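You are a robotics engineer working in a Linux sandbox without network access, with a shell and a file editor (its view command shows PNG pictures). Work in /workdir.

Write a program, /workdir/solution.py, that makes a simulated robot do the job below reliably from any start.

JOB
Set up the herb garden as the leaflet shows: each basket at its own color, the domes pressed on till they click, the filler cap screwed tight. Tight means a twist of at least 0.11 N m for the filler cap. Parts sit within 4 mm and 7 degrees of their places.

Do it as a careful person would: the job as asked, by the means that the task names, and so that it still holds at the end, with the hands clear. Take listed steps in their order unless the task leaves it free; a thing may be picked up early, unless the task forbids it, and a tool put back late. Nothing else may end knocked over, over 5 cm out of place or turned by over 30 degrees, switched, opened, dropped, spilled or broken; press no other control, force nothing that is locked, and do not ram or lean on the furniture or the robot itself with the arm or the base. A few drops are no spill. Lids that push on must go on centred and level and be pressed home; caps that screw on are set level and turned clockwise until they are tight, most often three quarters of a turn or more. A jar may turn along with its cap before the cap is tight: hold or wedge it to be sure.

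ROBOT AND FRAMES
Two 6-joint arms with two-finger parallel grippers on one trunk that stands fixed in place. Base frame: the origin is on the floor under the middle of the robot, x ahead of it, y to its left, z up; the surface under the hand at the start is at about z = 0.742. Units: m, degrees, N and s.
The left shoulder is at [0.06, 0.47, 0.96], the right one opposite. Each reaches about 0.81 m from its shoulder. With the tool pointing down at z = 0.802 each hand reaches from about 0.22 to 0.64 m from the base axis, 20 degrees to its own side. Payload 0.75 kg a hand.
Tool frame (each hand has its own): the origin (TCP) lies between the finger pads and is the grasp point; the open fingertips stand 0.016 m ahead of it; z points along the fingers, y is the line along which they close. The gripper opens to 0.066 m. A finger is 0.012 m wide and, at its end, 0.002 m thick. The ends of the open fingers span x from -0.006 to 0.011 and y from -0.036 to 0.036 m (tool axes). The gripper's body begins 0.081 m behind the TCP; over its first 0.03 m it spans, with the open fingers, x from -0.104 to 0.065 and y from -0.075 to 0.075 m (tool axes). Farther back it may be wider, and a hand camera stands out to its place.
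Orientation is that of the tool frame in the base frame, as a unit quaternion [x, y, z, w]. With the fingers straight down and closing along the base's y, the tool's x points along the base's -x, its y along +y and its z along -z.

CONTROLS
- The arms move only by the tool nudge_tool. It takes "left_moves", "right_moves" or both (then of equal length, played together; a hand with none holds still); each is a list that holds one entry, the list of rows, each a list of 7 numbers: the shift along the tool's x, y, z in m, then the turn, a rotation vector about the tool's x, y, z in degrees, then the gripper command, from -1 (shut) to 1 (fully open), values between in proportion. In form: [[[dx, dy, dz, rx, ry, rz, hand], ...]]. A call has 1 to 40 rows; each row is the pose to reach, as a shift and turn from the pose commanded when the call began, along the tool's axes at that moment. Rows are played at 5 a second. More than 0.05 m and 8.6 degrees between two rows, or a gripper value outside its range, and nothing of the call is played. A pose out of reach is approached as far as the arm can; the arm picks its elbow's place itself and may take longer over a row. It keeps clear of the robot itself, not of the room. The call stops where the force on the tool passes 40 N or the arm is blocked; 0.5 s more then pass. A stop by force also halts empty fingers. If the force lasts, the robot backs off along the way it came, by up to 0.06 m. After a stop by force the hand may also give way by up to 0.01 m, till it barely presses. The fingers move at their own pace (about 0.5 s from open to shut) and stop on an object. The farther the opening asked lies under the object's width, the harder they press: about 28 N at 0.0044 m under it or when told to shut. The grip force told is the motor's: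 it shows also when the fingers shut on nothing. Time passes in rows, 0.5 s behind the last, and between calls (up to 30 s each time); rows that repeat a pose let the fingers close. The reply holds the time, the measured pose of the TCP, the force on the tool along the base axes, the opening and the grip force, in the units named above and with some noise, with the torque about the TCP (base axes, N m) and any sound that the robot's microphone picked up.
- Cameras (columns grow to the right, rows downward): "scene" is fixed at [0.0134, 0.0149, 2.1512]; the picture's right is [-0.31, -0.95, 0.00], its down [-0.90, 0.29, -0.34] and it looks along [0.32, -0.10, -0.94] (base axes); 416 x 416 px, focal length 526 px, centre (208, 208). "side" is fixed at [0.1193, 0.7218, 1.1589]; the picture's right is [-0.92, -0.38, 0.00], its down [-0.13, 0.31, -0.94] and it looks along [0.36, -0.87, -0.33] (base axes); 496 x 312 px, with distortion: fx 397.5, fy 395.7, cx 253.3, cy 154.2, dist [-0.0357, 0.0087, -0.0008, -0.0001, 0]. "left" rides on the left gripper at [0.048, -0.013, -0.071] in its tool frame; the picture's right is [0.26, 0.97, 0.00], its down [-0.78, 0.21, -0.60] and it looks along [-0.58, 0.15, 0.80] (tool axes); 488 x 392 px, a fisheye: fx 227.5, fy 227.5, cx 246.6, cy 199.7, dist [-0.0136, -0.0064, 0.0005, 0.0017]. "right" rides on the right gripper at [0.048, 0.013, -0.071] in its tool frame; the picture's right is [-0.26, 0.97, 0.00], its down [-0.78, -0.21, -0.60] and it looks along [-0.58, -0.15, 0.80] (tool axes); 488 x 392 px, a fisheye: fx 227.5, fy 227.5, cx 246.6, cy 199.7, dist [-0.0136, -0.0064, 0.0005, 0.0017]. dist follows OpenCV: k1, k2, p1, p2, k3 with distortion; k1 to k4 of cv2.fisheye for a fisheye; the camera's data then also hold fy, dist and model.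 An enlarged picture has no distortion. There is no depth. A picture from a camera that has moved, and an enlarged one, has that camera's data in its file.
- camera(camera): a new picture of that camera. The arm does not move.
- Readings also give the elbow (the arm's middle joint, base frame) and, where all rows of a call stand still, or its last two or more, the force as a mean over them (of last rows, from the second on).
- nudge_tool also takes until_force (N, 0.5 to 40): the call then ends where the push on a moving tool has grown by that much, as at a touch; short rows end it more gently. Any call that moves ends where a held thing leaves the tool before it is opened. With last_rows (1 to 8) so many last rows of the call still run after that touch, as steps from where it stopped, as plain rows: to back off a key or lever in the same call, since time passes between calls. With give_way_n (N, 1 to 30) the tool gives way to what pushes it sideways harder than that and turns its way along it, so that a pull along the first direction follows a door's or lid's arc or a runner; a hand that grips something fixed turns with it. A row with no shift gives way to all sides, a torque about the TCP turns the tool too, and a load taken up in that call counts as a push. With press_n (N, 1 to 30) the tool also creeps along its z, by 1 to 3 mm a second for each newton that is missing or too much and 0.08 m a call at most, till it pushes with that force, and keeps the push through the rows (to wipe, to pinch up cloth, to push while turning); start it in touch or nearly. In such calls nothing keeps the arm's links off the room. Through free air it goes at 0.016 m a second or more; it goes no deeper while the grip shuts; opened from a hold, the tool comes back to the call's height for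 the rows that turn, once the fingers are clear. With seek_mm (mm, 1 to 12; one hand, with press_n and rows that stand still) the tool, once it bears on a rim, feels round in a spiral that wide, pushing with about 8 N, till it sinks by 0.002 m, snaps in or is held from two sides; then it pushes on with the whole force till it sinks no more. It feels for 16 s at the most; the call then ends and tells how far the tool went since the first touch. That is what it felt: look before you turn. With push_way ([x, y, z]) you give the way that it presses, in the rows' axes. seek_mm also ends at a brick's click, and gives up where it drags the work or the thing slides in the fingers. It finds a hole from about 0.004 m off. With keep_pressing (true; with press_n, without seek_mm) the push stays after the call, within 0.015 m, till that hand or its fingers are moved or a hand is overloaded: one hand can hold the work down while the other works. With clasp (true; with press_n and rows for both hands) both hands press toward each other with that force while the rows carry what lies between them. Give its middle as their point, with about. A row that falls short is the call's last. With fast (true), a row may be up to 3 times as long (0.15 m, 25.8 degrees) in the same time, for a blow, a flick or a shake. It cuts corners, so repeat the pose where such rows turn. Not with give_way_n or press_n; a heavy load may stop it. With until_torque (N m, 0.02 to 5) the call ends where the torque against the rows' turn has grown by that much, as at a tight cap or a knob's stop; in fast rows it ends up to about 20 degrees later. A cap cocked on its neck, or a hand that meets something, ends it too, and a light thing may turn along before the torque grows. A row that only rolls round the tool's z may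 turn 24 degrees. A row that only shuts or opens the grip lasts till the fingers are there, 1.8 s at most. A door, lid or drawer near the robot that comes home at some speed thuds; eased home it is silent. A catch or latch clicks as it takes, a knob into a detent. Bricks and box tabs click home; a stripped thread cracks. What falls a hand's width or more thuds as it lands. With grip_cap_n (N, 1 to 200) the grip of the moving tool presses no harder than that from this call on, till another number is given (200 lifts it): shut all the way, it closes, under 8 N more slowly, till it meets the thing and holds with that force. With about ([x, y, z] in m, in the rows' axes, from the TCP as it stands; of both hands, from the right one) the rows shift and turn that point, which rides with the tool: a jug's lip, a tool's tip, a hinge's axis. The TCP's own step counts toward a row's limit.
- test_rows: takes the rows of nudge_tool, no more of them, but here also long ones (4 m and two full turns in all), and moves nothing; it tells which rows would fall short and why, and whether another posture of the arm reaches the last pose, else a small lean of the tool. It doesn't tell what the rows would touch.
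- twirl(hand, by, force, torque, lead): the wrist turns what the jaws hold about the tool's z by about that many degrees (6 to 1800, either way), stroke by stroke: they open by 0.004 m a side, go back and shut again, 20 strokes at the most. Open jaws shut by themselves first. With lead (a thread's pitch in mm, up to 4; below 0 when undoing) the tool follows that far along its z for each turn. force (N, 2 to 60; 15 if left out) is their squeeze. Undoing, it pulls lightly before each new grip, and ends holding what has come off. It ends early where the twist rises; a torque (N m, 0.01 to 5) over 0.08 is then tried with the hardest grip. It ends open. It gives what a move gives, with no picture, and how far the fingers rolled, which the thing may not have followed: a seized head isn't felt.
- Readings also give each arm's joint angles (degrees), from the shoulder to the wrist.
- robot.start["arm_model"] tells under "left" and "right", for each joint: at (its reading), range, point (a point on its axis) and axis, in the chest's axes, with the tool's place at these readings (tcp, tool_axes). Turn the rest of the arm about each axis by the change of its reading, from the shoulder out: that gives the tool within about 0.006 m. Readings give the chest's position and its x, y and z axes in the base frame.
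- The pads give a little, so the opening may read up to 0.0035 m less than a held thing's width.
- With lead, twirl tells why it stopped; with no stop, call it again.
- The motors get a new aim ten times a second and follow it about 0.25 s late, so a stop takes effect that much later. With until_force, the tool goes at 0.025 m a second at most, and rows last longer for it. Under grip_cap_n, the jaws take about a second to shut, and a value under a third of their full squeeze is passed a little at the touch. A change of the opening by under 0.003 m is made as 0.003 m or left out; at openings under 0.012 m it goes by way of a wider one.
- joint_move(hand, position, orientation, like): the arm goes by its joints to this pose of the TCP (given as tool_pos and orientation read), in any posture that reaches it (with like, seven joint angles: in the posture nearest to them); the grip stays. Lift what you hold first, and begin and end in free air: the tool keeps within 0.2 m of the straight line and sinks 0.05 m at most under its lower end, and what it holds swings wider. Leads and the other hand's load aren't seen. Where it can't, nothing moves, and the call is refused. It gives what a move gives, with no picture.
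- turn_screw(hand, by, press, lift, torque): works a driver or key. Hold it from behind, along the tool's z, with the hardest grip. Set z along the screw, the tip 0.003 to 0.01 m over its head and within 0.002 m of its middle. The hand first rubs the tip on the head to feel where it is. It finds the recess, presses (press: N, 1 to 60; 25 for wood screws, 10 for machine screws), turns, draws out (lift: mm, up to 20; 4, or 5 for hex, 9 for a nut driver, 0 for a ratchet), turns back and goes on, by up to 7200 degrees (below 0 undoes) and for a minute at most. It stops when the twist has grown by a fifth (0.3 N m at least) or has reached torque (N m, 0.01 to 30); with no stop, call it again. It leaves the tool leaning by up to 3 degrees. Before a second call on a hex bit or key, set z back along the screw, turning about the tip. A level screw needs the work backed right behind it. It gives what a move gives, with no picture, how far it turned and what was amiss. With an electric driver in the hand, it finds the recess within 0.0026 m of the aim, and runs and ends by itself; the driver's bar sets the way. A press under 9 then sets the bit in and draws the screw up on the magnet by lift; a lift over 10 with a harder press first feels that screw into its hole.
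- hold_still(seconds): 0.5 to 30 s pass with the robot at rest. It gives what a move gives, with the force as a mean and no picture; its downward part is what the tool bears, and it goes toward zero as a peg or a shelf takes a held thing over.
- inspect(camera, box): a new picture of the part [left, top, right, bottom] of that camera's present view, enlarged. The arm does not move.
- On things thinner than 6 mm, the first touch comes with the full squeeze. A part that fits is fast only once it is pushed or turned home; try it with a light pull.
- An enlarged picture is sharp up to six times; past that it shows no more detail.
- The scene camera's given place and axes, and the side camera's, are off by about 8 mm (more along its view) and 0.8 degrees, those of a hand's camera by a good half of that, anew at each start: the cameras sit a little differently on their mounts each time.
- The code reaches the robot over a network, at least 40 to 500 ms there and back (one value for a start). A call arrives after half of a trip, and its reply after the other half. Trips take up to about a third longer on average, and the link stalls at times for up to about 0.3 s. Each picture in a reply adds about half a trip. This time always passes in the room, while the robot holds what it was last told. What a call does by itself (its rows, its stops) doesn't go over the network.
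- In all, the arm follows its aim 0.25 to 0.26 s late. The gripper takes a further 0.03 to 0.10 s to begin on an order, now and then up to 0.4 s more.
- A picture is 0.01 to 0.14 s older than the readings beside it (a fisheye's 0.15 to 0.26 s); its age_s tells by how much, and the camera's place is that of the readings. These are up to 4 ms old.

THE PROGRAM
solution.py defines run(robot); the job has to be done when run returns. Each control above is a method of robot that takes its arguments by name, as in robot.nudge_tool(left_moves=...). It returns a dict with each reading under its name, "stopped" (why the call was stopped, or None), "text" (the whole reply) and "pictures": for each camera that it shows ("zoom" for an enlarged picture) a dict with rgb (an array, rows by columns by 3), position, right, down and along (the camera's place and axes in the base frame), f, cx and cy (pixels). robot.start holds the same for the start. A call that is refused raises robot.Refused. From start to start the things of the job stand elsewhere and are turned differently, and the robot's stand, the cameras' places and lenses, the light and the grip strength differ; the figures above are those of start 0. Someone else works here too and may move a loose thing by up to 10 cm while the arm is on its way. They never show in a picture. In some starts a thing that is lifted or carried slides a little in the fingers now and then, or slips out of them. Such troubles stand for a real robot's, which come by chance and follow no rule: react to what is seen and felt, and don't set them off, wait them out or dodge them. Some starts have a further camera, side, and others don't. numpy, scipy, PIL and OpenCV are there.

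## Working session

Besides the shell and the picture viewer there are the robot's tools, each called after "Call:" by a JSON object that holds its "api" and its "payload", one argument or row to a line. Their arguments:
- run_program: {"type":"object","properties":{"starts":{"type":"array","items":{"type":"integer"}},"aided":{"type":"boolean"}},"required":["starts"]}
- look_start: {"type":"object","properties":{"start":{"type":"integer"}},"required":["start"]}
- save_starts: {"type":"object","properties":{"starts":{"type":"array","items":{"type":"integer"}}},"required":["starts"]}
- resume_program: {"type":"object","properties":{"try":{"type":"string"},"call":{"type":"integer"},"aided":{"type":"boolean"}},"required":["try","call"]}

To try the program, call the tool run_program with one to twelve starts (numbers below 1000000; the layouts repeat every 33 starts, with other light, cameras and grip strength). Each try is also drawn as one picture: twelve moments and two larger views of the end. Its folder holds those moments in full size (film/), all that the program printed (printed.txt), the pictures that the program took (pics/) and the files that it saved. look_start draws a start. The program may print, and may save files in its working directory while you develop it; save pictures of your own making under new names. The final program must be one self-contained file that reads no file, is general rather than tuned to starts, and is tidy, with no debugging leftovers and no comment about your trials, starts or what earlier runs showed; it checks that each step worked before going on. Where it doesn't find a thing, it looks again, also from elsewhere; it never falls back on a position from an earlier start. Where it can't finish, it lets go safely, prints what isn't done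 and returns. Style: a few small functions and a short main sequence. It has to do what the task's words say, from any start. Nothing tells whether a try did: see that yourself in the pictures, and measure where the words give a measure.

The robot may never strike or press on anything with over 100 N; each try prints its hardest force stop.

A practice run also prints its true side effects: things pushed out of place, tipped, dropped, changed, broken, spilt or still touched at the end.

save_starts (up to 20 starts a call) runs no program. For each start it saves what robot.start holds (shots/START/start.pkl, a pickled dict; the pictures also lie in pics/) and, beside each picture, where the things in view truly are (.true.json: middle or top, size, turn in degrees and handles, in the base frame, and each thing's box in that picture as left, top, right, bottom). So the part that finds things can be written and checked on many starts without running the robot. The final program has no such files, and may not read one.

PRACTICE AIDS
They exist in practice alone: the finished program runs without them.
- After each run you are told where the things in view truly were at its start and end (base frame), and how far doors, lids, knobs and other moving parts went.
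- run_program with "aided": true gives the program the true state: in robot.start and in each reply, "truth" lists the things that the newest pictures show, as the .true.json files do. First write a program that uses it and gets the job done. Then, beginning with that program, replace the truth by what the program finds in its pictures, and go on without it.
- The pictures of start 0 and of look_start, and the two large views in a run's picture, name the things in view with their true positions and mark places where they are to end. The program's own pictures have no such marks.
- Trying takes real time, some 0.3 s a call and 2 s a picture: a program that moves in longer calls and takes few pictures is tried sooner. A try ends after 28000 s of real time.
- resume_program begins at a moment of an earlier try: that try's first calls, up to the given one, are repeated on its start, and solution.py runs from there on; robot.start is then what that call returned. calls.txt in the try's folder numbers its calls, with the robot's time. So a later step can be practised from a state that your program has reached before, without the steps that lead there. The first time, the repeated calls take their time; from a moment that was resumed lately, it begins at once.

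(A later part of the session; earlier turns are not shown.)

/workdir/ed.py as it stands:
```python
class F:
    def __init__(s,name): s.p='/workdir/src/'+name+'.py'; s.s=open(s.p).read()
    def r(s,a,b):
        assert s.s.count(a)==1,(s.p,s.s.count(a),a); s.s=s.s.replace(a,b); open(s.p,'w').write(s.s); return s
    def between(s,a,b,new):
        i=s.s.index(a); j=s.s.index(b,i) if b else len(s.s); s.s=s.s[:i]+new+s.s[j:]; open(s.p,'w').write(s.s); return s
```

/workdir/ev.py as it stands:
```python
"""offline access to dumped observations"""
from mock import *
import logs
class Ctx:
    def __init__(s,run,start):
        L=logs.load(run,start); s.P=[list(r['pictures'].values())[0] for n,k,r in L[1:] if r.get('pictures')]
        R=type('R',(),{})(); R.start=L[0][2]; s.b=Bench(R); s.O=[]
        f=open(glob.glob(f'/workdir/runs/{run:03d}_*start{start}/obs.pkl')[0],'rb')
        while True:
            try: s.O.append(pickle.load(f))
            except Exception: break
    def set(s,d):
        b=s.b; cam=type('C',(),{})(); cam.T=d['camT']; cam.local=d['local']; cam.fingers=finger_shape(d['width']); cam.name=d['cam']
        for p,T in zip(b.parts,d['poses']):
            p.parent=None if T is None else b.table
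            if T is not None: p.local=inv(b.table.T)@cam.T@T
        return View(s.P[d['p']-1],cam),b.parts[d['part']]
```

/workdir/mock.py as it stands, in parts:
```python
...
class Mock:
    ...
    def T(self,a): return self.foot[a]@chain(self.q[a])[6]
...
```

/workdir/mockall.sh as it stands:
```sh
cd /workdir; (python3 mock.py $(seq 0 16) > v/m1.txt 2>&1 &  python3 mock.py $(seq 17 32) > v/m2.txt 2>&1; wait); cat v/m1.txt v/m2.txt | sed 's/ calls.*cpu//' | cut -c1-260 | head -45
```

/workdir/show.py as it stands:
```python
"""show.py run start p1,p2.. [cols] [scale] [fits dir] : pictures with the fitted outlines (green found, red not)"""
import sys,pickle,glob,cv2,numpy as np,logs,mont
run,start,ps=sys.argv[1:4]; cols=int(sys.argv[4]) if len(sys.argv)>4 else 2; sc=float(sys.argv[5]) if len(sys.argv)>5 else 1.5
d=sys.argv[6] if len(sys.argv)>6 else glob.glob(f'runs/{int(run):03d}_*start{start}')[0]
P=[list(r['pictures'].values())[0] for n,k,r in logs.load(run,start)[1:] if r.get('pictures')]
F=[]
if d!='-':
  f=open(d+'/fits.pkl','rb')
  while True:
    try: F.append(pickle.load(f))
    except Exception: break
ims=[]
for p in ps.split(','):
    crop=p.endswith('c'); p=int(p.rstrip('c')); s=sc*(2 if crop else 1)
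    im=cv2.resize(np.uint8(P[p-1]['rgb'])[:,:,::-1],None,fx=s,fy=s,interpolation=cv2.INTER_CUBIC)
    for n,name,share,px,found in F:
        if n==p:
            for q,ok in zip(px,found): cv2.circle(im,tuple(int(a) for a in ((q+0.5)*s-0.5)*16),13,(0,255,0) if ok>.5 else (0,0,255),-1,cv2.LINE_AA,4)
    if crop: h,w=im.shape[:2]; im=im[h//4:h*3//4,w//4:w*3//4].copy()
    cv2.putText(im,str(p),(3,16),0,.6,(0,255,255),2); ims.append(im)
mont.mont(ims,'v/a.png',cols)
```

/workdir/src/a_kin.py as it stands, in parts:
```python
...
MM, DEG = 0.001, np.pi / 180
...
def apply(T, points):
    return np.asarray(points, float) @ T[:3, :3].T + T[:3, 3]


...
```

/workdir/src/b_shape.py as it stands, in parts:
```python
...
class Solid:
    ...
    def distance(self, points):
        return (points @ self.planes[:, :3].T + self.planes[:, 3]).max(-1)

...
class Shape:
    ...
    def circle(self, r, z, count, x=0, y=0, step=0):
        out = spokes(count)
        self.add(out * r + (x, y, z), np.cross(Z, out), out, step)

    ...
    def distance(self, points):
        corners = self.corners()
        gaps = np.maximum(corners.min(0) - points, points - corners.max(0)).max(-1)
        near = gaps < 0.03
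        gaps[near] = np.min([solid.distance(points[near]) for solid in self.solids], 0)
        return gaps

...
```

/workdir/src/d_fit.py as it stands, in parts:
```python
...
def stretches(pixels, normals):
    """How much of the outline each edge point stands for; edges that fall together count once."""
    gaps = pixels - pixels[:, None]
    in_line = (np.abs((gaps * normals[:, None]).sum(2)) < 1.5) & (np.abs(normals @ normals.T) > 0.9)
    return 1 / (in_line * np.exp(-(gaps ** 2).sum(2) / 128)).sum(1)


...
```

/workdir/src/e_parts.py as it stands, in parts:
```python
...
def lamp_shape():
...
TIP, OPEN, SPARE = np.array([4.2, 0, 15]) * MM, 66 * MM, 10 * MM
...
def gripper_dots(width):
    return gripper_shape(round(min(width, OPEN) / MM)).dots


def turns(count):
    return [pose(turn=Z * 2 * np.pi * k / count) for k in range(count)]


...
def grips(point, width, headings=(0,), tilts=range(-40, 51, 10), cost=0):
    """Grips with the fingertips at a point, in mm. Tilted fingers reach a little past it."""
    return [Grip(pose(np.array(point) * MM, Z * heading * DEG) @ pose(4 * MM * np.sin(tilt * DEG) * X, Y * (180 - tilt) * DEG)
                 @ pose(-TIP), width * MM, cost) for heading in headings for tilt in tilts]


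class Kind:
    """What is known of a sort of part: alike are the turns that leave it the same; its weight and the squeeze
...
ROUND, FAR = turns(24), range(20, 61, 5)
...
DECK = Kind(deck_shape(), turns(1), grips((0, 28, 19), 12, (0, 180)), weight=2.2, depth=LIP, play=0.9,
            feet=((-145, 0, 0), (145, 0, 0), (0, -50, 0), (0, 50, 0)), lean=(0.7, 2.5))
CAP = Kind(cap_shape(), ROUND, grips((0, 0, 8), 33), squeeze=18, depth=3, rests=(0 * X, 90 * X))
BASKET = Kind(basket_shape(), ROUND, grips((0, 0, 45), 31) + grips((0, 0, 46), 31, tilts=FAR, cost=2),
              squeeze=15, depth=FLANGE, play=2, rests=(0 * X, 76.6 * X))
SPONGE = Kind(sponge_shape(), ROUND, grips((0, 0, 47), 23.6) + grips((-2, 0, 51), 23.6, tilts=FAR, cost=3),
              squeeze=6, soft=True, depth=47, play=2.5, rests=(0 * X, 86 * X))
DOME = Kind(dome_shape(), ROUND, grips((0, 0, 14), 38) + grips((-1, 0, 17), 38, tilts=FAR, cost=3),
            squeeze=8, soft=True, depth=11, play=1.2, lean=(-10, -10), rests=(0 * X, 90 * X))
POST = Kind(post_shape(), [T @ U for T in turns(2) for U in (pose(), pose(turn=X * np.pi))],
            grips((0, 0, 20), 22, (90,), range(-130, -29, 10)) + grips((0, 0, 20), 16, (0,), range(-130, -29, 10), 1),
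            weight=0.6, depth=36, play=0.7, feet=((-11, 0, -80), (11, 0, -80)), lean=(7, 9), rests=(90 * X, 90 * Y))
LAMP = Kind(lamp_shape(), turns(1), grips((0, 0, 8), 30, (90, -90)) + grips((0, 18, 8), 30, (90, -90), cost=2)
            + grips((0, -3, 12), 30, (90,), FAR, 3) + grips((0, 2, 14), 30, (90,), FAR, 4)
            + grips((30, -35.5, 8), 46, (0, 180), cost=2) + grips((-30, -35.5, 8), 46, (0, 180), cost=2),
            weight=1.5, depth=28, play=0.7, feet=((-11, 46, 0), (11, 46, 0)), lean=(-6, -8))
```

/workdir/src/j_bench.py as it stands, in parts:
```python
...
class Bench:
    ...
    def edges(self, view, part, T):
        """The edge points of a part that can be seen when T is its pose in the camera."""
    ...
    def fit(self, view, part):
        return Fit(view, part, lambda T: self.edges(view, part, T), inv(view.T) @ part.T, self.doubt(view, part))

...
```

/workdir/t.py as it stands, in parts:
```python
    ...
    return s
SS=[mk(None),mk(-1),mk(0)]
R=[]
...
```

```bash
cd /workdir && python3 - <<'E'
from ed import F
F('e_parts').r("s.circle(16, 28.8, 40, step=-1)","s.circle(16, 28.8, 40, step=-2)")
F('b_shape').r("""    gets darker (-1) or brighter (+1) outward, or 0 where that depends on the background.
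""","""    gets darker (-1) or brighter (+1) outward, or 0 where that depends on the background; it is doubled
    for an edge that shows only in some lights.
""")
F('d_fit').r("lengths = stretches(pixels, normals)\n","lengths = stretches(pixels, normals) * np.where(np.abs(edges[:, 9]) > 1, self.found + 0.01, 1)\n")
f=F('j_bench')
f.r("""        fit = self.fit(view, part)
        if fit.count > 25 and fit.share < 0.85:""","""        fit, sure = self.fit(view, part), 0.6 if part.colour == 'clear' and part.parent is self.table else 0.71
        if fit.count > 25 and fit.share < 0.85:""")
f.r("other.share > 0.7 and","other.share > sure and")
f.r("jump / MM, 0.72))","jump / MM, sure))")
E
sed -i 's/SS=\[mk(None),mk(-1),mk(0)\]/SS=[mk(None),mk(-2)]/' t.py; python3 t.py; python3 - <<'E'
from mock import *
for n in 'PUMP DECK CAP BASKET SPONGE DOME POST LAMP'.split():
    k=globals()[n]; print(n)
    out={}
    for g in k.grips:
        p=tuple((apply(g.T,TIP)/MM).round().astype(int)); d=k.shape.distance(apply(g.T,gripper_dots(g.width+SPARE))).min()/MM
        if d<3.9 or n=='LAMP': print('   ',*p,'w',g.width,'z',g.T[:3,2].round(2),'x',g.T[:3,0].round(2),'d %.1f'%d,g.cost)
E
```

```text
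0 139
[[0.57 0.63 0.69 0.81]
 [0.67 0.74 0.78 0.88]]
1 253
[[0.64 0.72 0.81 0.92]
 [0.73 0.78 0.85 0.94]]
2 216
[[0.56 0.86 0.92 0.99]
 [0.83 0.91 0.95 0.98]]
[]
PUMP
    0 0 38 w 0.01 z [ 0.  0. -1.] x [-1.  0. -0.] d 2.9 3
    1 0 38 w 0.01 z [ 0.17  0.   -0.98] x [-0.98  0.   -0.17] d 2.1 3
    1 0 38 w 0.01 z [ 0.34  0.   -0.94] x [-0.94  0.   -0.34] d 1.4 3
    0 0 38 w 0.01 z [ 0.  0. -1.] x [-0.87 -0.5  -0.  ] d 2.9 3
    1 0 38 w 0.01 z [ 0.15  0.09 -0.98] x [-0.85 -0.49 -0.17] d 2.1 3
    1 1 38 w 0.01 z [ 0.3   0.17 -0.94] x [-0.81 -0.47 -0.34] d 1.4 3
    0 0 38 w 0.01 z [ 0.  0. -1.] x [-0.5  -0.87 -0.  ] d 2.9 3
    0 1 38 w 0.01 z [ 0.09  0.15 -0.98] x [-0.49 -0.85 -0.17] d 2.1 3
    1 1 38 w 0.01 z [ 0.17  0.3  -0.94] x [-0.47 -0.81 -0.34] d 1.4 3
    0 0 38 w 0.01 z [ 0.  0. -1.] x [-0. -1. -0.] d 2.9 3
    0 1 38 w 0.01 z [ 0.    0.17 -0.98] x [-0.   -0.98 -0.17] d 2.1 3
    0 1 38 w 0.01 z [ 0.    0.34 -0.94] x [-0.   -0.94 -0.34] d 1.4 3
    0 0 38 w 0.01 z [-0.  0. -1.] x [ 0.5  -0.87 -0.  ] d 2.9 3
    0 1 38 w 0.01 z [-0.09  0.15 -0.98] x [ 0.49 -0.85 -0.17] d 2.1 3
    -1 1 38 w 0.01 z [-0.17  0.3  -0.94] x [ 0.47 -0.81 -0.34] d 1.4 3
    0 0 38 w 0.01 z [-0.  0. -1.] x [ 0.87 -0.5  -0.  ] d 2.9 3
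    -1 0 38 w 0.01 z [-0.15  0.09 -0.98] x [ 0.85 -0.49 -0.17] d 2.1 3
    -1 1 38 w 0.01 z [-0.3   0.17 -0.94] x [ 0.81 -0.47 -0.34] d 1.4 3
    2 0 41 w 0.01 z [ 0.5   0.   -0.87] x [-0.87  0.   -0.5 ] d 3.7 4
    2 0 41 w 0.01 z [ 0.57  0.   -0.82] x [-0.82  0.   -0.57] d 3.4 4
    3 0 41 w 0.01 z [ 0.64  0.   -0.77] x [-0.77  0.   -0.64] d 3.2 4
    3 0 41 w 0.01 z [ 0.71  0.   -0.71] x [-0.71  0.   -0.71] d 3.0 4
    3 0 41 w 0.01 z [ 0.77  0.   -0.64] x [-0.64  0.   -0.77] d 2.8 4
    3 0 41 w 0.01 z [ 0.82  0.   -0.57] x [-0.57  0.   -0.82] d 2.6 4
    3 0 41 w 0.01 z [ 0.87  0.   -0.5 ] x [-0.5   0.   -0.87] d 2.5 4
    2 1 41 w 0.01 z [ 0.43  0.25 -0.87] x [-0.75 -0.43 -0.5 ] d 3.7 4
    2 1 41 w 0.01 z [ 0.5   0.29 -0.82] x [-0.71 -0.41 -0.57] d 3.4 4
    2 1 41 w 0.01 z [ 0.56  0.32 -0.77] x [-0.66 -0.38 -0.64] d 3.2 4
    2 1 41 w 0.01 z [ 0.61  0.35 -0.71] x [-0.61 -0.35 -0.71] d 3.0 4
    3 2 41 w 0.01 z [ 0.66  0.38 -0.64] x [-0.56 -0.32 -0.77] d 2.8 4
    3 2 41 w 0.01 z [ 0.71  0.41 -0.57] x [-0.5  -0.29 -0.82] d 2.6 4
    3 2 41 w 0.01 z [ 0.75  0.43 -0.5 ] x [-0.43 -0.25 -0.87] d 2.5 4
    1 2 41 w 0.01 z [ 0.25  0.43 -0.87] x [-0.43 -0.75 -0.5 ] d 3.7 4
    1 2 41 w 0.01 z [ 0.29  0.5  -0.82] x [-0.41 -0.71 -0.57] d 3.4 4
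    1 2 41 w 0.01 z [ 0.32  0.56 -0.77] x [-0.38 -0.66 -0.64] d 3.2 4
    1 2 41 w 0.01 z [ 0.35  0.61 -0.71] x [-0.35 -0.61 -0.71] d 3.0 4
    2 3 41 w 0.01 z [ 0.38  0.66 -0.64] x [-0.32 -0.56 -0.77] d 2.8 4
    2 3 41 w 0.01 z [ 0.41  0.71 -0.57] x [-0.29 -0.5  -0.82] d 2.6 4
    2 3 41 w 0.01 z [ 0.43  0.75 -0.5 ] x [-0.25 -0.43 -0.87] d 2.5 4
    0 2 41 w 0.01 z [ 0.    0.5  -0.87] x [-0.   -0.87 -0.5 ] d 3.7 4
    0 2 41 w 0.01 z [ 0.    0.57 -0.82] x [-0.   -0.82 -0.57] d 3.4 4
    0 3 41 w 0.01 z [ 0.    0.64 -0.77] x [-0.   -0.77 -0.64] d 3.2 4
    0 3 41 w 0.01 z [ 0.    0.71 -0.71] x [-0.   -0.71 -0.71] d 3.0 4
    0 3 41 w 0.01 z [ 0.    0.77 -0.64] x [-0.   -0.64 -0.77] d 2.8 4
    0 3 41 w 0.01 z [ 0.    0.82 -0.57] x [-0.   -0.57 -0.82] d 2.6 4
    0 3 41 w 0.01 z [ 0.    0.87 -0.5 ] x [-0.   -0.5  -0.87] d 2.5 4
    -1 2 41 w 0.01 z [-0.25  0.43 -0.87] x [ 0.43 -0.75 -0.5 ] d 3.7 4
    -1 2 41 w 0.01 z [-0.29  0.5  -0.82] x [ 0.41 -0.71 -0.57] d 3.4 4
    -1 2 41 w 0.01 z [-0.32  0.56 -0.77] x [ 0.38 -0.66 -0.64] d 3.2 4
    -1 2 41 w 0.01 z [-0.35  0.61 -0.71] x [ 0.35 -0.61 -0.71] d 3.0 4
    -2 3 41 w 0.01 z [-0.38  0.66 -0.64] x [ 0.32 -0.56 -0.77] d 2.8 4
    -2 3 41 w 0.01 z [-0.41  0.71 -0.57] x [ 0.29 -0.5  -0.82] d 2.6 4
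    -2 3 41 w 0.01 z [-0.43  0.75 -0.5 ] x [ 0.25 -0.43 -0.87] d 2.5 4
    -2 1 41 w 0.01 z [-0.43  0.25 -0.87] x [ 0.75 -0.43 -0.5 ] d 3.7 4
    -2 1 41 w 0.01 z [-0.5   0.29 -0.82] x [ 0.71 -0.41 -0.57] d 3.4 4
    -2 1 41 w 0.01 z [-0.56  0.32 -0.77] x [ 0.66 -0.38 -0.64] d 3.2 4
    -2 1 41 w 0.01 z [-0.61  0.35 -0.71] x [ 0.61 -0.35 -0.71] d 3.0 4
    -3 2 41 w 0.01 z [-0.66  0.38 -0.64] x [ 0.56 -0.32 -0.77] d 2.8 4
    -3 2 41 w 0.01 z [-0.71  0.41 -0.57] x [ 0.5  -0.29 -0.82] d 2.6 4
    -3 2 41 w 0.01 z [-0.75  0.43 -0.5 ] x [ 0.43 -0.25 -0.87] d 2.5 4
DECK
    3 28 19 w 0.012 z [ 0.77  0.   -0.64] x [-0.64  0.   -0.77] d 3.9 0
    -3 28 19 w 0.012 z [-0.77  0.   -0.64] x [ 0.64 -0.   -0.77] d 3.9 0
CAP
    -3 0 8 w 0.033 z [-0.64  0.   -0.77] x [-0.77  0.    0.64] d 1.0 0
    -2 0 8 w 0.033 z [-0.5   0.   -0.87] x [-0.87  0.    0.5 ] d 3.4 0
    -1 0 8 w 0.033 z [-0.34  0.   -0.94] x [-0.94  0.    0.34] d 2.1 0
    0 0 8 w 0.033 z [ 0.  0. -1.] x [-1.  0. -0.] d 1.5 0
    1 0 8 w 0.033 z [ 0.34  0.   -0.94] x [-0.94  0.   -0.34] d 1.3 0
    2 0 8 w 0.033 z [ 0.5   0.   -0.87] x [-0.87  0.   -0.5 ] d 2.9 0
    3 0 8 w 0.033 z [ 0.64  0.   -0.77] x [-0.77  0.   -0.64] d 2.0 0
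    3 0 8 w 0.033 z [ 0.77  0.   -0.64] x [-0.64  0.   -0.77] d 1.2 0
BASKET
    -3 0 45 w 0.031 z [-0.64  0.   -0.77] x [-0.77  0.    0.64] d 1.9 0
    -2 0 45 w 0.031 z [-0.5   0.   -0.87] x [-0.87  0.    0.5 ] d 2.5 0
    -1 0 45 w 0.031 z [-0.34  0.   -0.94] x [-0.94  0.    0.34] d 3.1 0
    -1 0 45 w 0.031 z [-0.17  0.   -0.98] x [-0.98  0.    0.17] d 3.9 0
    1 0 45 w 0.031 z [ 0.34  0.   -0.94] x [-0.94  0.   -0.34] d 3.2 0
    2 0 45 w 0.031 z [ 0.5   0.   -0.87] x [-0.87  0.   -0.5 ] d 2.5 0
    3 0 45 w 0.031 z [ 0.64  0.   -0.77] x [-0.77  0.   -0.64] d 2.0 0
    3 0 45 w 0.031 z [ 0.77  0.   -0.64] x [-0.64  0.   -0.77] d 1.6 0
    2 0 46 w 0.031 z [ 0.42  0.   -0.91] x [-0.91  0.   -0.42] d 3.8 2
    2 0 46 w 0.031 z [ 0.5   0.   -0.87] x [-0.87  0.   -0.5 ] d 3.5 2
    2 0 46 w 0.031 z [ 0.57  0.   -0.82] x [-0.82  0.   -0.57] d 3.2 2
    3 0 46 w 0.031 z [ 0.64  0.   -0.77] x [-0.77  0.   -0.64] d 3.0 2
    3 0 46 w 0.031 z [ 0.71  0.   -0.71] x [-0.71  0.   -0.71] d 2.8 2
    3 0 46 w 0.031 z [ 0.77  0.   -0.64] x [-0.64  0.   -0.77] d 2.6 2
    3 0 46 w 0.031 z [ 0.82  0.   -0.57] x [-0.57  0.   -0.82] d 2.4 2
    3 0 46 w 0.031 z [ 0.87  0.   -0.5 ] x [-0.5   0.   -0.87] d 2.3 2
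SPONGE
DOME
    -3 0 14 w 0.038 z [-0.64  0.   -0.77] x [-0.77  0.    0.64] d 3.8 0
    -2 0 14 w 0.038 z [-0.5   0.   -0.87] x [-0.87  0.    0.5 ] d 3.8 0
    1 0 14 w 0.038 z [ 0.34  0.   -0.94] x [-0.94  0.   -0.34] d 3.3 0
    2 0 14 w 0.038 z [ 0.5   0.   -0.87] x [-0.87  0.   -0.5 ] d 2.7 0
    3 0 14 w 0.038 z [ 0.64  0.   -0.77] x [-0.77  0.   -0.64] d 2.3 0
    3 0 14 w 0.038 z [ 0.77  0.   -0.64] x [-0.64  0.   -0.77] d 2.3 0
    0 0 17 w 0.038 z [ 0.34  0.   -0.94] x [-0.94  0.   -0.34] d 3.7 3
    1 0 17 w 0.038 z [ 0.57  0.   -0.82] x [-0.82  0.   -0.57] d 3.8 3
    2 0 17 w 0.038 z [ 0.64  0.   -0.77] x [-0.77  0.   -0.64] d 3.7 3
    2 0 17 w 0.038 z [ 0.71  0.   -0.71] x [-0.71  0.   -0.71] d 3.6 3
POST
LAMP
    0 -3 8 w 0.03 z [-0.   -0.64 -0.77] x [-0.   -0.77  0.64] d 1.2 0
    0 -2 8 w 0.03 z [-0.   -0.5  -0.87] x [-0.   -0.87  0.5 ] d 1.5 0
    0 -1 8 w 0.03 z [-0.   -0.34 -0.94] x [-0.   -0.94  0.34] d 2.0 0
    0 -1 8 w 0.03 z [-0.   -0.17 -0.98] x [-0.   -0.98  0.17] d 2.7 0
    0 0 8 w 0.03 z [ 0.  0. -1.] x [-0. -1. -0.] d 2.5 0
    0 1 8 w 0.03 z [ 0.    0.17 -0.98] x [-0.   -0.98 -0.17] d 1.3 0
    0 0 8 w 0.03 z [ 0. -0. -1.] x [-0.  1. -0.] d 1.1 0
    0 -1 8 w 0.03 z [ 0.   -0.17 -0.98] x [-0.    0.98 -0.17] d 2.5 0
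    0 -1 8 w 0.03 z [ 0.   -0.34 -0.94] x [-0.    0.94 -0.34] d 1.9 0
    0 -2 8 w 0.03 z [ 0.   -0.5  -0.87] x [-0.    0.87 -0.5 ] d 1.4 0
    0 -3 8 w 0.03 z [ 0.   -0.64 -0.77] x [-0.    0.77 -0.64] d 1.1 0
    0 -3 8 w 0.03 z [ 0.   -0.77 -0.64] x [-0.    0.64 -0.77] d 1.1 0
    0 15 8 w 0.03 z [-0.   -0.64 -0.77] x [-0.   -0.77  0.64] d 4.7 2
    0 16 8 w 0.03 z [-0.   -0.5  -0.87] x [-0.   -0.87  0.5 ] d 4.7 2
    0 17 8 w 0.03 z [-0.   -0.34 -0.94] x [-0.   -0.94  0.34] d 4.7 2
    0 17 8 w 0.03 z [-0.   -0.17 -0.98] x [-0.   -0.98  0.17] d 4.7 2
    0 18 8 w 0.03 z [ 0.  0. -1.] x [-0. -1. -0.] d 4.7 2
    0 19 8 w 0.03 z [ 0.    0.17 -0.98] x [-0.   -0.98 -0.17] d 4.7 2
    0 19 8 w 0.03 z [ 0.    0.34 -0.94] x [-0.   -0.94 -0.34] d 4.7 2
    0 20 8 w 0.03 z [ 0.    0.5  -0.87] x [-0.   -0.87 -0.5 ] d 4.7 2
    0 21 8 w 0.03 z [ 0.    0.64 -0.77] x [-0.   -0.77 -0.64] d 4.7 2
    0 21 8 w 0.03 z [ 0.    0.77 -0.64] x [-0.   -0.64 -0.77] d 3.5 2
    0 21 8 w 0.03 z [-0.    0.64 -0.77] x [-0.    0.77  0.64] d 2.9 2
    0 20 8 w 0.03 z [-0.    0.5  -0.87] x [-0.    0.87  0.5 ] d 4.7 2
    0 19 8 w 0.03 z [-0.    0.34 -0.94] x [-0.    0.94  0.34] d 4.7 2
    0 19 8 w 0.03 z [-0.    0.17 -0.98] x [-0.    0.98  0.17] d 4.7 2
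    0 18 8 w 0.03 z [ 0. -0. -1.] x [-0.  1. -0.] d 4.7 2
    0 17 8 w 0.03 z [ 0.   -0.17 -0.98] x [-0.    0.98 -0.17] d 4.7 2
    0 17 8 w 0.03 z [ 0.   -0.34 -0.94] x [-0.    0.94 -0.34] d 4.7 2
    0 16 8 w 0.03 z [ 0.   -0.5  -0.87] x [-0.    0.87 -0.5 ] d 4.7 2
    0 15 8 w 0.03 z [ 0.   -0.64 -0.77] x [-0.    0.77 -0.64] d 4.7 2
    0 15 8 w 0.03 z [ 0.   -0.77 -0.64] x [-0.    0.64 -0.77] d 4.7 2
    0 3 14 w 0.03 z [ 0.    0.34 -0.94] x [-0.   -0.94 -0.34] d 4.7 4
    0 4 14 w 0.03 z [ 0.    0.42 -0.91] x [-0.   -0.91 -0.42] d 4.7 4
    0 4 14 w 0.03 z [ 0.    0.5  -0.87] x [-0.   -0.87 -0.5 ] d 4.4 4
    0 4 14 w 0.03 z [ 0.    0.57 -0.82] x [-0.   -0.82 -0.57] d 3.9 4
    0 5 14 w 0.03 z [ 0.    0.64 -0.77] x [-0.   -0.77 -0.64] d 3.3 4
    0 5 14 w 0.03 z [ 0.    0.71 -0.71] x [-0.   -0.71 -0.71] d 2.1 4
```

```bash
cd /workdir && awk '/STEP lamp/{f=1} f' runs/020_start51/dev.txt | grep -E "PLAN|lamp|TROUBLE|grip|LOWER" | sed 's/  */ /g' | cut -c1-130 | tail -42; python3 - <<'E'
from ed import F
F('e_parts').between("LAMP = Kind(","            weight=1.5,","""LAMP = Kind(lamp_shape(), turns(1), grips((0, 5, 8), 30.6, (90, -90)) + grips((0, 16, 8), 30.6, (90, -90), cost=1)
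            + grips((0, 3, 12), 30.6, (90,), FAR, 3) + grips((0, 7, 14), 30.6, (90,), FAR, 4)
            + grips((30, -33.3, 8), 50, (0, 180), cost=3) + grips((-30, -33.3, 8), 50, (0, 180), cost=3),
""")
E
grep -n -A5 "^LAMP = " src/e_parts.py; python3 - <<'E'
from mock import *
k=LAMP
print([(int(apply(g.T,TIP)[1]/MM),round(float(k.shape.distance(apply(g.T,gripper_dots(g.width+SPARE))).min()/MM),1)) for g in k.grips])
E
```

```text
 867 1291 p380 fit right lamp 0.69 131 m 1.58 [ 1.3 1.3 0.2 -0. 0. -0.3]
 870 1294 p381 fit right lamp 0.87 116 m 1.57 [-0.2 -1.2 -0.1 0.1 -0.1 0.2]
 872 1296 p382 fit right lamp 0.82 116 m 1.56 [-0. -0.7 -0. 0. -0.1 0.1]
 874 1298 p383 fit right lamp 0.83 116 m 1.60 [-0. -0.6 0. -0. -0. 0.1]
 876 1299 p384 fit right lamp 0.87 116 m 1.61 [ 0. -0.6 0. -0. -0. 0.1]
 876 1299 p384 TROUBLE it is not between the fingers
 889 1306 p394 fit scene lamp 0.82 268 m 1.62 [ 1.1 1. 0. 0. 0. -0.4]
 889 1306 p394 FOUND lamp table [ 0.54 -0.5 0.76] [-0. 0. 1.]
 889 1306 p394 PLAN lamp [ 0.54 -0.5 ] right tilt -10 width 0.046 stop None
 891 1314 p395 fit right lamp 0.78 160 m 1.91 [ 0.3 0.6 0.4 0.1 0.1 -0.3]
 894 1318 p396 fit right lamp 0.70 120 m 1.79 [ 0.3 0. 0.3 0. 0.1 -0.2]
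 895 1319 p396 grip (0, 28) w 49.3 26.4
 897 1321 p397 fit right lamp 0.73 121 m 1.87 [-0.4 -1.9 0.8 -0.2 0.4 -1.1]
 899 1328 p398 fit right lamp 0.68 121 m 1.82 [ 0. 0. 0. 0.1 -0. 0. ]
 902 1334 p400 fit right lamp 0.69 121 m 1.82 [-0. 0. -0. -0.1 -0. -0. ]
 903 1334 p401 fit left lamp 0.76 244 m 1.64 [ 1.5 0.2 -1. -0.2 -0.3 -0.5]
 905 1337 p402 fit right lamp 0.69 121 m 1.81 [-1.5 -0.2 0.9 0.1 0.4 0.4]
 906 1337 p403 fit left lamp 0.74 217 m 1.69 [ 0.2 -0.2 -0.9 0.2 -0.3 0.2]
 906 1337 p403 LOWER 35 beside 1.0 above 36.4 [ 0.9 -1.9 28.7 8.1 5.9 0.5] ()
 908 1340 p404 fit right lamp 0.70 121 m 1.82 [-0.1 0. 0.3 0.1 0.1 -0. ]
 909 1340 p405 fit left lamp 0.80 216 m 1.71 [ 0.1 -0.1 -0.5 -0.1 -0.2 0.1]
 909 1340 p405 LOWER 35 beside 1.6 above 33.4 [ 1.4 -3.1 26.1 7.8 5.9 0.1] ()
 911 1342 p406 fit right lamp 0.72 121 m 1.84 [-0.1 0.1 0.3 0.1 0.1 -0. ]
 912 1342 p407 fit left lamp 0.81 215 m 1.71 [ 0.2 -0.3 -0.3 -0.1 -0.2 0. ]
 912 1342 p407 LOWER 35 beside 2.0 above 32.9 [ 1.7 -3.6 25.7 7.6 5.8 0. ] ()
 914 1346 p408 fit right lamp 0.68 121 m 1.81 [-0. 0.1 0.2 0.2 0. 0. ]
 915 1346 p409 fit left lamp 0.69 258 m 1.71 [ 0.1 0. -0.3 0. -0.2 -0.1]
 915 1346 p409 LOWER 22 beside 1.4 above 22.4 [ 1.2 0.6 22.2 0.3 -0.1 -0.1] (0,)
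 917 1349 p410 fit right lamp 0.72 120 m 1.82 [-0. 0.1 0.2 0.1 0.1 -0. ]
 918 1349 p411 fit left lamp 0.68 261 m 1.81 [-0.2 -0.3 -0.2 -0.1 -0.1 -0.1]
 918 1349 p411 LOWER 5 beside 2.5 above 6.9 [ 1.1 1.9 6.4 0.6 -0.1 -0.2] (0,)
 920 1351 p412 fit right lamp 0.70 121 m 1.81 [-0. 0. 0.1 0.1 -0. -0. ]
 921 1351 p413 fit left lamp 0.69 258 m 1.83 [-0.1 -0.1 -0.1 -0.5 -0.1 -0.1]
 921 1351 p413 LOWER 0 beside 0.9 above 1.7 [-0.4 0.6 1.5 0.1 0.3 0.2] (1,)
 922 1354 p413 grip (0.0593,) w 59.4 0.1
 924 1356 p414 fit right lamp 0.70 151 m 1.69 [-1. -1.5 1.1 -0.6 2.1 -1. ]
 924 1356 p414 TROUBLE it does not show in its place
 931 1372 p415 fit right lamp 0.57 164 m 1.37 [ 5.1 -1.6 -1.5 3.8 4.8 2.5]
 933 1375 p416 fit right lamp 0.71 240 m 1.86 [ 1.7 1. -1.4 -0.4 -3.1 2.3]
 935 1378 p417 fit right lamp 0.76 239 m 1.92 [-0. 0.2 -0. 0.1 -0.1 -0.2]
 935 1378 p417 FOUND lamp post [ 0.56 -0.16 0.92] [-0. 0.03 1. ]
 935 1378 p417 PLACED lamp [-0.3 -0.9 1.9 0.8 1.6 -0.7]
203:LAMP = Kind(lamp_shape(), turns(1), grips((0, 5, 8), 30.6, (90, -90)) + grips((0, 16, 8), 30.6, (90, -90), cost=1)
204-            + grips((0, 3, 12), 30.6, (90,), FAR, 3) + grips((0, 7, 14), 30.6, (90,), FAR, 4)
205-            + grips((30, -33.3, 8), 50, (0, 180), cost=3) + grips((-30, -33.3, 8), 50, (0, 180), cost=3),
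206-            weight=1.5, depth=28, play=0.7, feet=((-11, 46, 0), (11, 46, 0)), lean=(-6, -8))
[(2, 5.2), (3, 5.2), (3, 5.2), (4, 5.2), (5, 5.2), (5, 5.2), (6, 5.2), (6, 2.9), (6, 2.7), (5, 4.1), (5, 5.2), (4, 5.2), (3, 5.2), (3, 5.2), (2, 5.2), (1, 5.2), (13, 5.2), (14, 5.2), (14, 5.2), (15, 5.2), (16, 5.2), (16, 5.2), (17, 5.2), (18, 5.2), (18, 5.2), (19, 2.9), (18, 1.7), (18, 5.2), (17, 5.2), (16, 5.2), (16, 5.2), (15, 5.2), (14, 5.2), (14, 5.2), (13, 5.2), (12, 5.2), (4, 4.9), (4, 4.3), (4, 3.8), (5, 3.1), (5, 1.6), (8, 5.2), (8, 5.2), (9, 5.2), (9, 5.2), (9, 5.2), (9, 4.5), (10, 3.3), (10, 2.1), (-33, 4.9), (-33, 4.9), (-33, 4.9), (-33, 4.9), (-33, 4.9), (-33, 4.9), (-33, 4.5), (-33, 1.7), (-33, 1.4), (-33, 4.3), (-33, 4.9), (-33, 4.9), (-33, 4.9), (-33, 4.9), (-33, 4.9), (-33, 4.9), (-33, 1.4), (-33, 4.3), (-33, 4.9), (-33, 4.9), (-33, 4.9), (-33, 4.9), (-33, 4.9), (-33, 4.9), (-33, 4.9), (-33, 4.9), (-33, 4.9), (-33, 4.9), (-33, 4.9), (-33, 4.9), (-33, 4.5), (-33, 1.7)]
```

```bash
cd /workdir && (sh mockall.sh > /tmp/mock.txt 2>&1 &) ; awk '/STEP pump/{f=1} /STEP deck/{f=0} f' runs/020_start50/dev.txt | grep -E "PLAN|pump|tank|TROUBLE|grip|LOWER|line" | sed 's/  */ /g' | cut -c1-130 | head -60; python3 shw.py 3 1.3 20:50:58,60,64,65
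```

```text
 69 144 p36 STEP pump
 69 144 p36 PLAN pump [ 0.45 -0.3 ] right tilt -20 width 0.04 stop None
 72 158 p37 fit right pump 0.95 86 m 1.50 [-0.1 -1.1 -0.3 -0. 0. -0.5]
 73 160 p37 line right miss [0.13 0.37 0.08] [-0.07 -0.13 -0.16] F [1.1, 0.4, 2.5] w 49.9 None
 74 162 p37 line right miss [ 0.85 1.68 -0.02] [ 0.16 -0.05 -0.2 ] F [-4.1, -2.3, 1.3] w 49.9 0
 75 162 p38 fit right pump 0.96 63 m 1.60 [-0. 0. 0.5 0. 0. 0. ]
 76 164 p38 line right miss [ 0.82 0.65 -0.09] [0.37 0.06 0.21] F [5.6, 1.8, -4.3] w 49.9 0
 77 164 p39 fit right pump 1.00 62 m 1.55 [0. 0. 0.1 0. 0. 0.1]
 78 167 p39 grip (0, 28) w 39.1 24.8
 80 169 p40 fit right pump 0.97 51 m 1.59 [ 0.5 -0.2 0.1 0.5 0.1 0.3]
 80 169 p40 fit right tank 0.63 20 m 0.71 [-3.3 0.6 0.2 0. -0.1 0.1]
 82 177 p41 fit right pump 0.76 79 m 1.14 [ 3.1 13.8 -4.7 15.9 -2.7 -4.2]
 82 177 p41 fit right tank 0.91 93 m 1.84 [-3.3 -0.5 0.4 -0. 0.1 1.5]
 83 180 p41 line right miss [1.67 0.14 0.72] [ 0.29 -0.01 0.08] F [-9.1, -10.6, 2.4] w 39.1 None
 84 180 p42 fit right pump 0.77 78 m 1.31 [-0.3 0.4 0.4 0.4 0.5 -0.4]
 84 180 p42 fit right tank 0.82 83 m 1.71 [ 0.5 -0.2 -0.1 -0.1 0. 0.1]
 84 180 p42 LOWER 12 beside 2.4 above 13.6 [-0.4 2.4 13.4 0.5 0.6 -0.5] ()
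 85 183 p42 line right miss [1.05 0.21 1.57] [ 0.03 -0.18 -0.29] F [-6.2, -7.7, 2.6] w 39.1 None
 86 183 p43 fit right pump 0.90 78 m 1.42 [-0.1 -1.6 0.6 -2.1 0.1 0.1]
 86 183 p43 fit right tank 0.80 84 m 1.72 [-0.2 0.1 -0. -0. 0. 0. ]
 86 183 p43 LOWER 12 beside 0.2 above 14.1 [-0. -0.1 14.1 -1.9 -0. -0.3] ()
 87 186 p43 line right miss [ 2.25 3.25 11.87] [ 0.66 -0.87 0.07] F [1.2, 2.3, 13.9] w 39.1 0
 88 186 p44 fit right pump 0.89 77 m 1.44 [-0.2 -2.6 0. -3.1 0.2 0.3]
 88 186 p44 fit right tank 0.88 82 m 1.75 [-0.1 -0. -0.1 -0. -0.1 -0. ]
 88 186 p44 LOWER 2 beside 3.6 above 14.1 [-3.5 0.2 13.8 -2.2 0.9 0.4] (0,)
 92 198 p45 line right miss [-1.88 2.36 2.09] [ 0.05 -0.37 0.58] F [10.5, 12.6, -0.1] w 39.1 None
 93 198 p46 fit right pump 0.88 78 m 1.42 [-0. 0.7 0.2 0.8 0.1 -0. ]
 93 198 p46 fit right tank 0.90 73 m 1.81 [-0.1 -0.1 -0.1 -0. 0.1 0. ]
 94 198 p47 fit left tank 0.89 159 m 1.76 [-0.2 0. -1.9 -0.1 0.3 0.2]
 94 198 p47 fit left pump 0.54 20 m 0.26 [ 0. -0.4 0.4 0.1 0.1 0.1]
 94 198 p47 LOWER 12 beside 2.5 above 14.2 [-2. -1. 14.2 1.2 0.1 0.5] ()
 95 200 p47 line right miss [-1.53 1.81 2.39] [ 0.03 -0.08 0.21] F [-6.4, -6.1, 4.3] w 39.1 None
 96 200 p48 fit right pump 0.86 79 m 1.35 [ 0.1 -0.5 0.4 -0.8 -0.1 0.1]
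 96 200 p48 fit right tank 0.94 73 m 1.82 [-0.1 0. -0.1 -0.1 0. -0. ]
 97 200 p49 fit left tank 0.94 159 m 1.83 [ 0.3 0. -0.2 -0. 0.1 0.2]
 97 200 p49 fit left pump 0.35 16 m -0.32 [ 0. -0.2 -0.3 0. 0. -0.1]
 97 200 p49 LOWER 12 beside 2.4 above 14.7 [-1.3 -2. 14.6 -0.6 -0.2 0.3] ()
 98 203 p49 line right miss [-0.4 1.35 2.41] [ 0.24 -0.13 0.17] F [9.2, 12.1, 0.7] w 39.1 None
 99 203 p50 fit right pump 0.87 78 m 1.41 [-0.2 1.3 -0.3 1.8 0.1 -0.2]
 99 203 p50 fit right tank 0.97 73 m 1.86 [ 0. -0.2 -0.1 -0. 0. 0. ]
 100 203 p51 fit left tank 0.96 159 m 1.85 [ 0.3 0.2 -0.1 0. 0.1 0.2]
 100 203 p51 fit left pump 0.48 23 m 0.07 [ 0.1 0.4 1.1 -0.2 0.1 -0. ]
 100 203 p51 LOWER 12 beside 1.9 above 14.3 [-1.6 1.3 14.3 1.9 0.2 -0.1] ()
 101 207 p51 line right miss [ 1.76 1.81 11.88] [ 0.65 -0.88 0.02] F [-6.1, -6.6, 14.4] w 39.1 0
 102 207 p52 fit right pump 0.86 78 m 1.41 [-0.1 -0.2 0.1 -0.4 0.1 0.3]
 102 207 p52 fit right tank 0.97 74 m 1.85 [ 0.1 -0.1 -0.1 -0. 0. -0. ]
 103 207 p53 fit left tank 0.94 160 m 1.82 [ 0.2 0.3 -0.3 -0. 0.1 0.1]
 103 207 p53 fit left pump 0.62 22 m 0.23 [ 0. 0.1 0.9 -0.1 0.2 -0. ]
 103 207 p53 LOWER 2 beside 3.2 above 15.1 [-2.3 2.1 14.8 0.5 0.9 0.2] (0,)
 105 212 p53 line right miss [0.52 0.48 2.92] [ 0.22 -0.56 -0.06] F [-3.3, -4.5, 4.4] w 39.1 None
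 106 212 p54 fit right pump 0.88 78 m 1.37 [-0.1 -1.1 0. -1.4 0.1 -0.2]
 106 212 p54 fit right tank 0.93 78 m 1.84 [-0.1 0.2 0.2 -0. 0.1 -0. ]
 107 212 p55 fit left tank 0.93 160 m 1.80 [ 0.2 -0.2 -0.1 0. 0. 0.1]
 107 212 p55 fit left pump 0.47 22 m 0.26 [ 0. 0. 0.1 -0. 0. 0. ]
 107 212 p55 LOWER 12 beside 0.4 above 15.4 [-0.3 -0. 15.3 -0.9 0.2 -0.3] ()
 108 216 p55 line right miss [ 2.28 1.83 12.42] [ 0.66 -0.54 -0.04] F [-8.3, -8.3, 17.1] w 39.1 0
 109 216 p56 fit right pump 0.90 79 m 1.44 [-0.1 -0.7 0.2 -1. 0.1 -0.5]
 109 216 p56 fit right tank 0.94 75 m 1.84 [-0.1 0.1 -0.1 -0. -0. -0. ]
 110 216 p57 fit left tank 0.94 160 m 1.82 [ 0.2 -0. -0.2 0. 0. 0.1]
 110 216 p57 fit left pump 0.54 22 m 0.17 [ 0. -0. 0.5 -0. 0.1 -0. ]
```

```bash
cd /workdir && python3 shw.py 3 1.3 20:50:40c,41c,44c,44cr,53,53r; awk '/STEP pump/{f=1} /STEP deck/{f=0} f' runs/020_start50/dev.txt | grep -E "PLAN|TROUBLE|LOWER|travel" | sed 's/  */ /g' | cut -c1-130 | tail -22; grep -n "travel" runs/020_start50/dev.txt | sed -n 20,34p | cut -c1-140
```

```text
 211 330 p119 LOWER 2 beside 3.1 above 9.8 [ 1.2 1.6 9.7 -1.2 0.3 -0.3] (0,)
 215 335 p121 LOWER 12 beside 0.6 above 9.9 [ 0.9 1.6 9.7 0.9 -0.4 0.2] ()
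 218 338 p123 LOWER 2 beside 3.3 above 9.3 [ 0.9 4.4 9.1 -0.4 0.6 -0. ] (0,)
 222 343 p125 LOWER 12 beside 3.4 above 10.7 [ 0.7 1.5 10.5 0. 0.6 1. ] ()
 225 346 p127 LOWER 12 beside 3.1 above 11.5 [ 0.2 1.8 11.5 1.9 0. -0.2] ()
 228 350 p129 LOWER 12 beside 1.8 above 11.6 [ 0.4 -1.4 11.5 -1.1 -0.3 -0.2] ()
 231 353 p131 LOWER 2 beside 7.1 above 11.2 [-0.8 5.8 10.5 0.1 2. 0.6] (0,)
 235 358 p133 LOWER 12 beside 4.1 above 16.4 [-2.2 1. 16.3 1.1 0.5 -0.2] ()
 238 362 p135 LOWER 12 beside 3.0 above 16.5 [-1.2 -0. 16.4 0.5 0.4 -0. ] ()
 241 365 p137 LOWER 12 beside 1.0 above 13.4 [ 1.2 -0.9 13.3 1.5 -0.3 -0.7] ()
 244 368 p139 LOWER 2 beside 5.3 above 11.6 [ 0.8 4.7 11.3 2. 0.8 -0.4] (0,)
 245 371 p139 TROUBLE it does not go in
 250 385 p139 travel right [ 0.25 -0.5 0.81] miss [-3.05 3.65 -0.89] q [ -9. -1. 150. 1. 36. 6.]
 256 398 p141 travel left [0.21 0.58 1.08] miss [ 0.63 0.74 -0.14] q [ 37. -34. 117. 0. 96. 1.]
 257 401 p141 travel right [ 0.21 -0.58 1.08] miss [ 0.42 1.21 -1.65] q [-35. -33. 116. -0. 97. -2.]
 268 411 p151 travel right [ 0.29 -0.58 0.98] miss [-0.98 0.21 -1.7 ] q [-24. -10. 118. 0. 82. -2.]
 269 411 p152 PLAN pump [ 0.25 -0.51] right tilt -30 width 0.04 stop None
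 270 416 p152 travel right [ 0.26 -0.51 0.82] miss [ 0.43 -0.92 0.67] q [-13. 15. 130. 3. 66. 1.]
 278 433 p155 travel right [ 0.48 -0.03 0.8 ] miss [-3.84 0.5 -3.58] q [ 55. 53. 59. -32. 57. -107.]
 281 435 p157 LOWER 12 beside 0.4 above 12.7 [-0.4 -0.2 12.5 -0. 0.5 -0.1] ()
 283 438 p158 LOWER 2 beside 0.7 above 2.2 [-0.2 -0.7 2.1 -0.2 -0.2 0.1] (0,)
 285 440 p159 LOWER 0 beside 0.8 above -0.2 [-0.3 -0.6 -0.2 -0.4 0.1 0.1] (0,)
160:  71  158 p36    travel right [ 0.46 -0.3   0.82] miss [-1.61  0.78  1.39] q [19. 39. 81. 11. 79. 26.]
170:  81  177 p40    travel right [ 0.48 -0.03  0.81] miss [-1.49  2.    0.97] q [  52.   56.   50.  -19.   65. -117.]
185:  90  195 p44    travel left [0.51 0.28 0.86] miss [-1.76  0.89 -0.51] q [ -2.  38.  92. -65.  71. 126.]
466: 250  385 p139    travel right [ 0.25 -0.5   0.81] miss [-3.05  3.65 -0.89] q [ -9.  -1. 150.   1.  36.   6.]
471: 256  398 p141    travel left [0.21 0.58 1.08] miss [ 0.63  0.74 -0.14] q [ 37. -34. 117.   0.  96.   1.]
472: 257  401 p141    travel right [ 0.21 -0.58  1.08] miss [ 0.42  1.21 -1.65] q [-35. -33. 116.  -0.  97.  -2.]
474: 268  411 p151    travel right [ 0.29 -0.58  0.98] miss [-0.98  0.21 -1.7 ] q [-24. -10. 118.   0.  82.  -2.]
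478: 270  416 p152    travel right [ 0.26 -0.51  0.82] miss [ 0.43 -0.92  0.67] q [-13.  15. 130.   3.  66.   1.]
485: 278  433 p155    travel right [ 0.48 -0.03  0.8 ] miss [-3.84  0.5  -3.58] q [  55.   53.   59.  -32.   57. -107.]
506: 290  456 p160    travel right [0.33 0.15 0.81] miss [-0.84  0.74 -0.5 ] q [ 63.  61.  42.  15.  51. 147.]
513: 298  469 p163    travel right [ 0.49 -0.11  0.86] miss [ 1.48 -1.03 -2.77] q [ 32.  37.  80.  33.  49. 105.]
516: 300  475 p164    travel left [0.51 0.21 0.91] miss [ 1.61  0.42 -2.25] q [-11.  37.  83. -64.  74. 115.]
627: 354  544 p198    travel left [0.21 0.58 1.08] miss [-1.24 -0.1   1.66] q [ 37. -34. 117.   0.  96.   1.]
628: 355  549 p198    travel right [ 0.34 -0.24  0.81] miss [0.1  0.44 2.51] q [ 40.  19. 116.   0.  45.   8.]
637: 363  562 p201    travel right [ 0.49 -0.2   0.86] miss [-1.06 -2.41  1.37] q [34. 33. 79. -3. 64. -7.]
```

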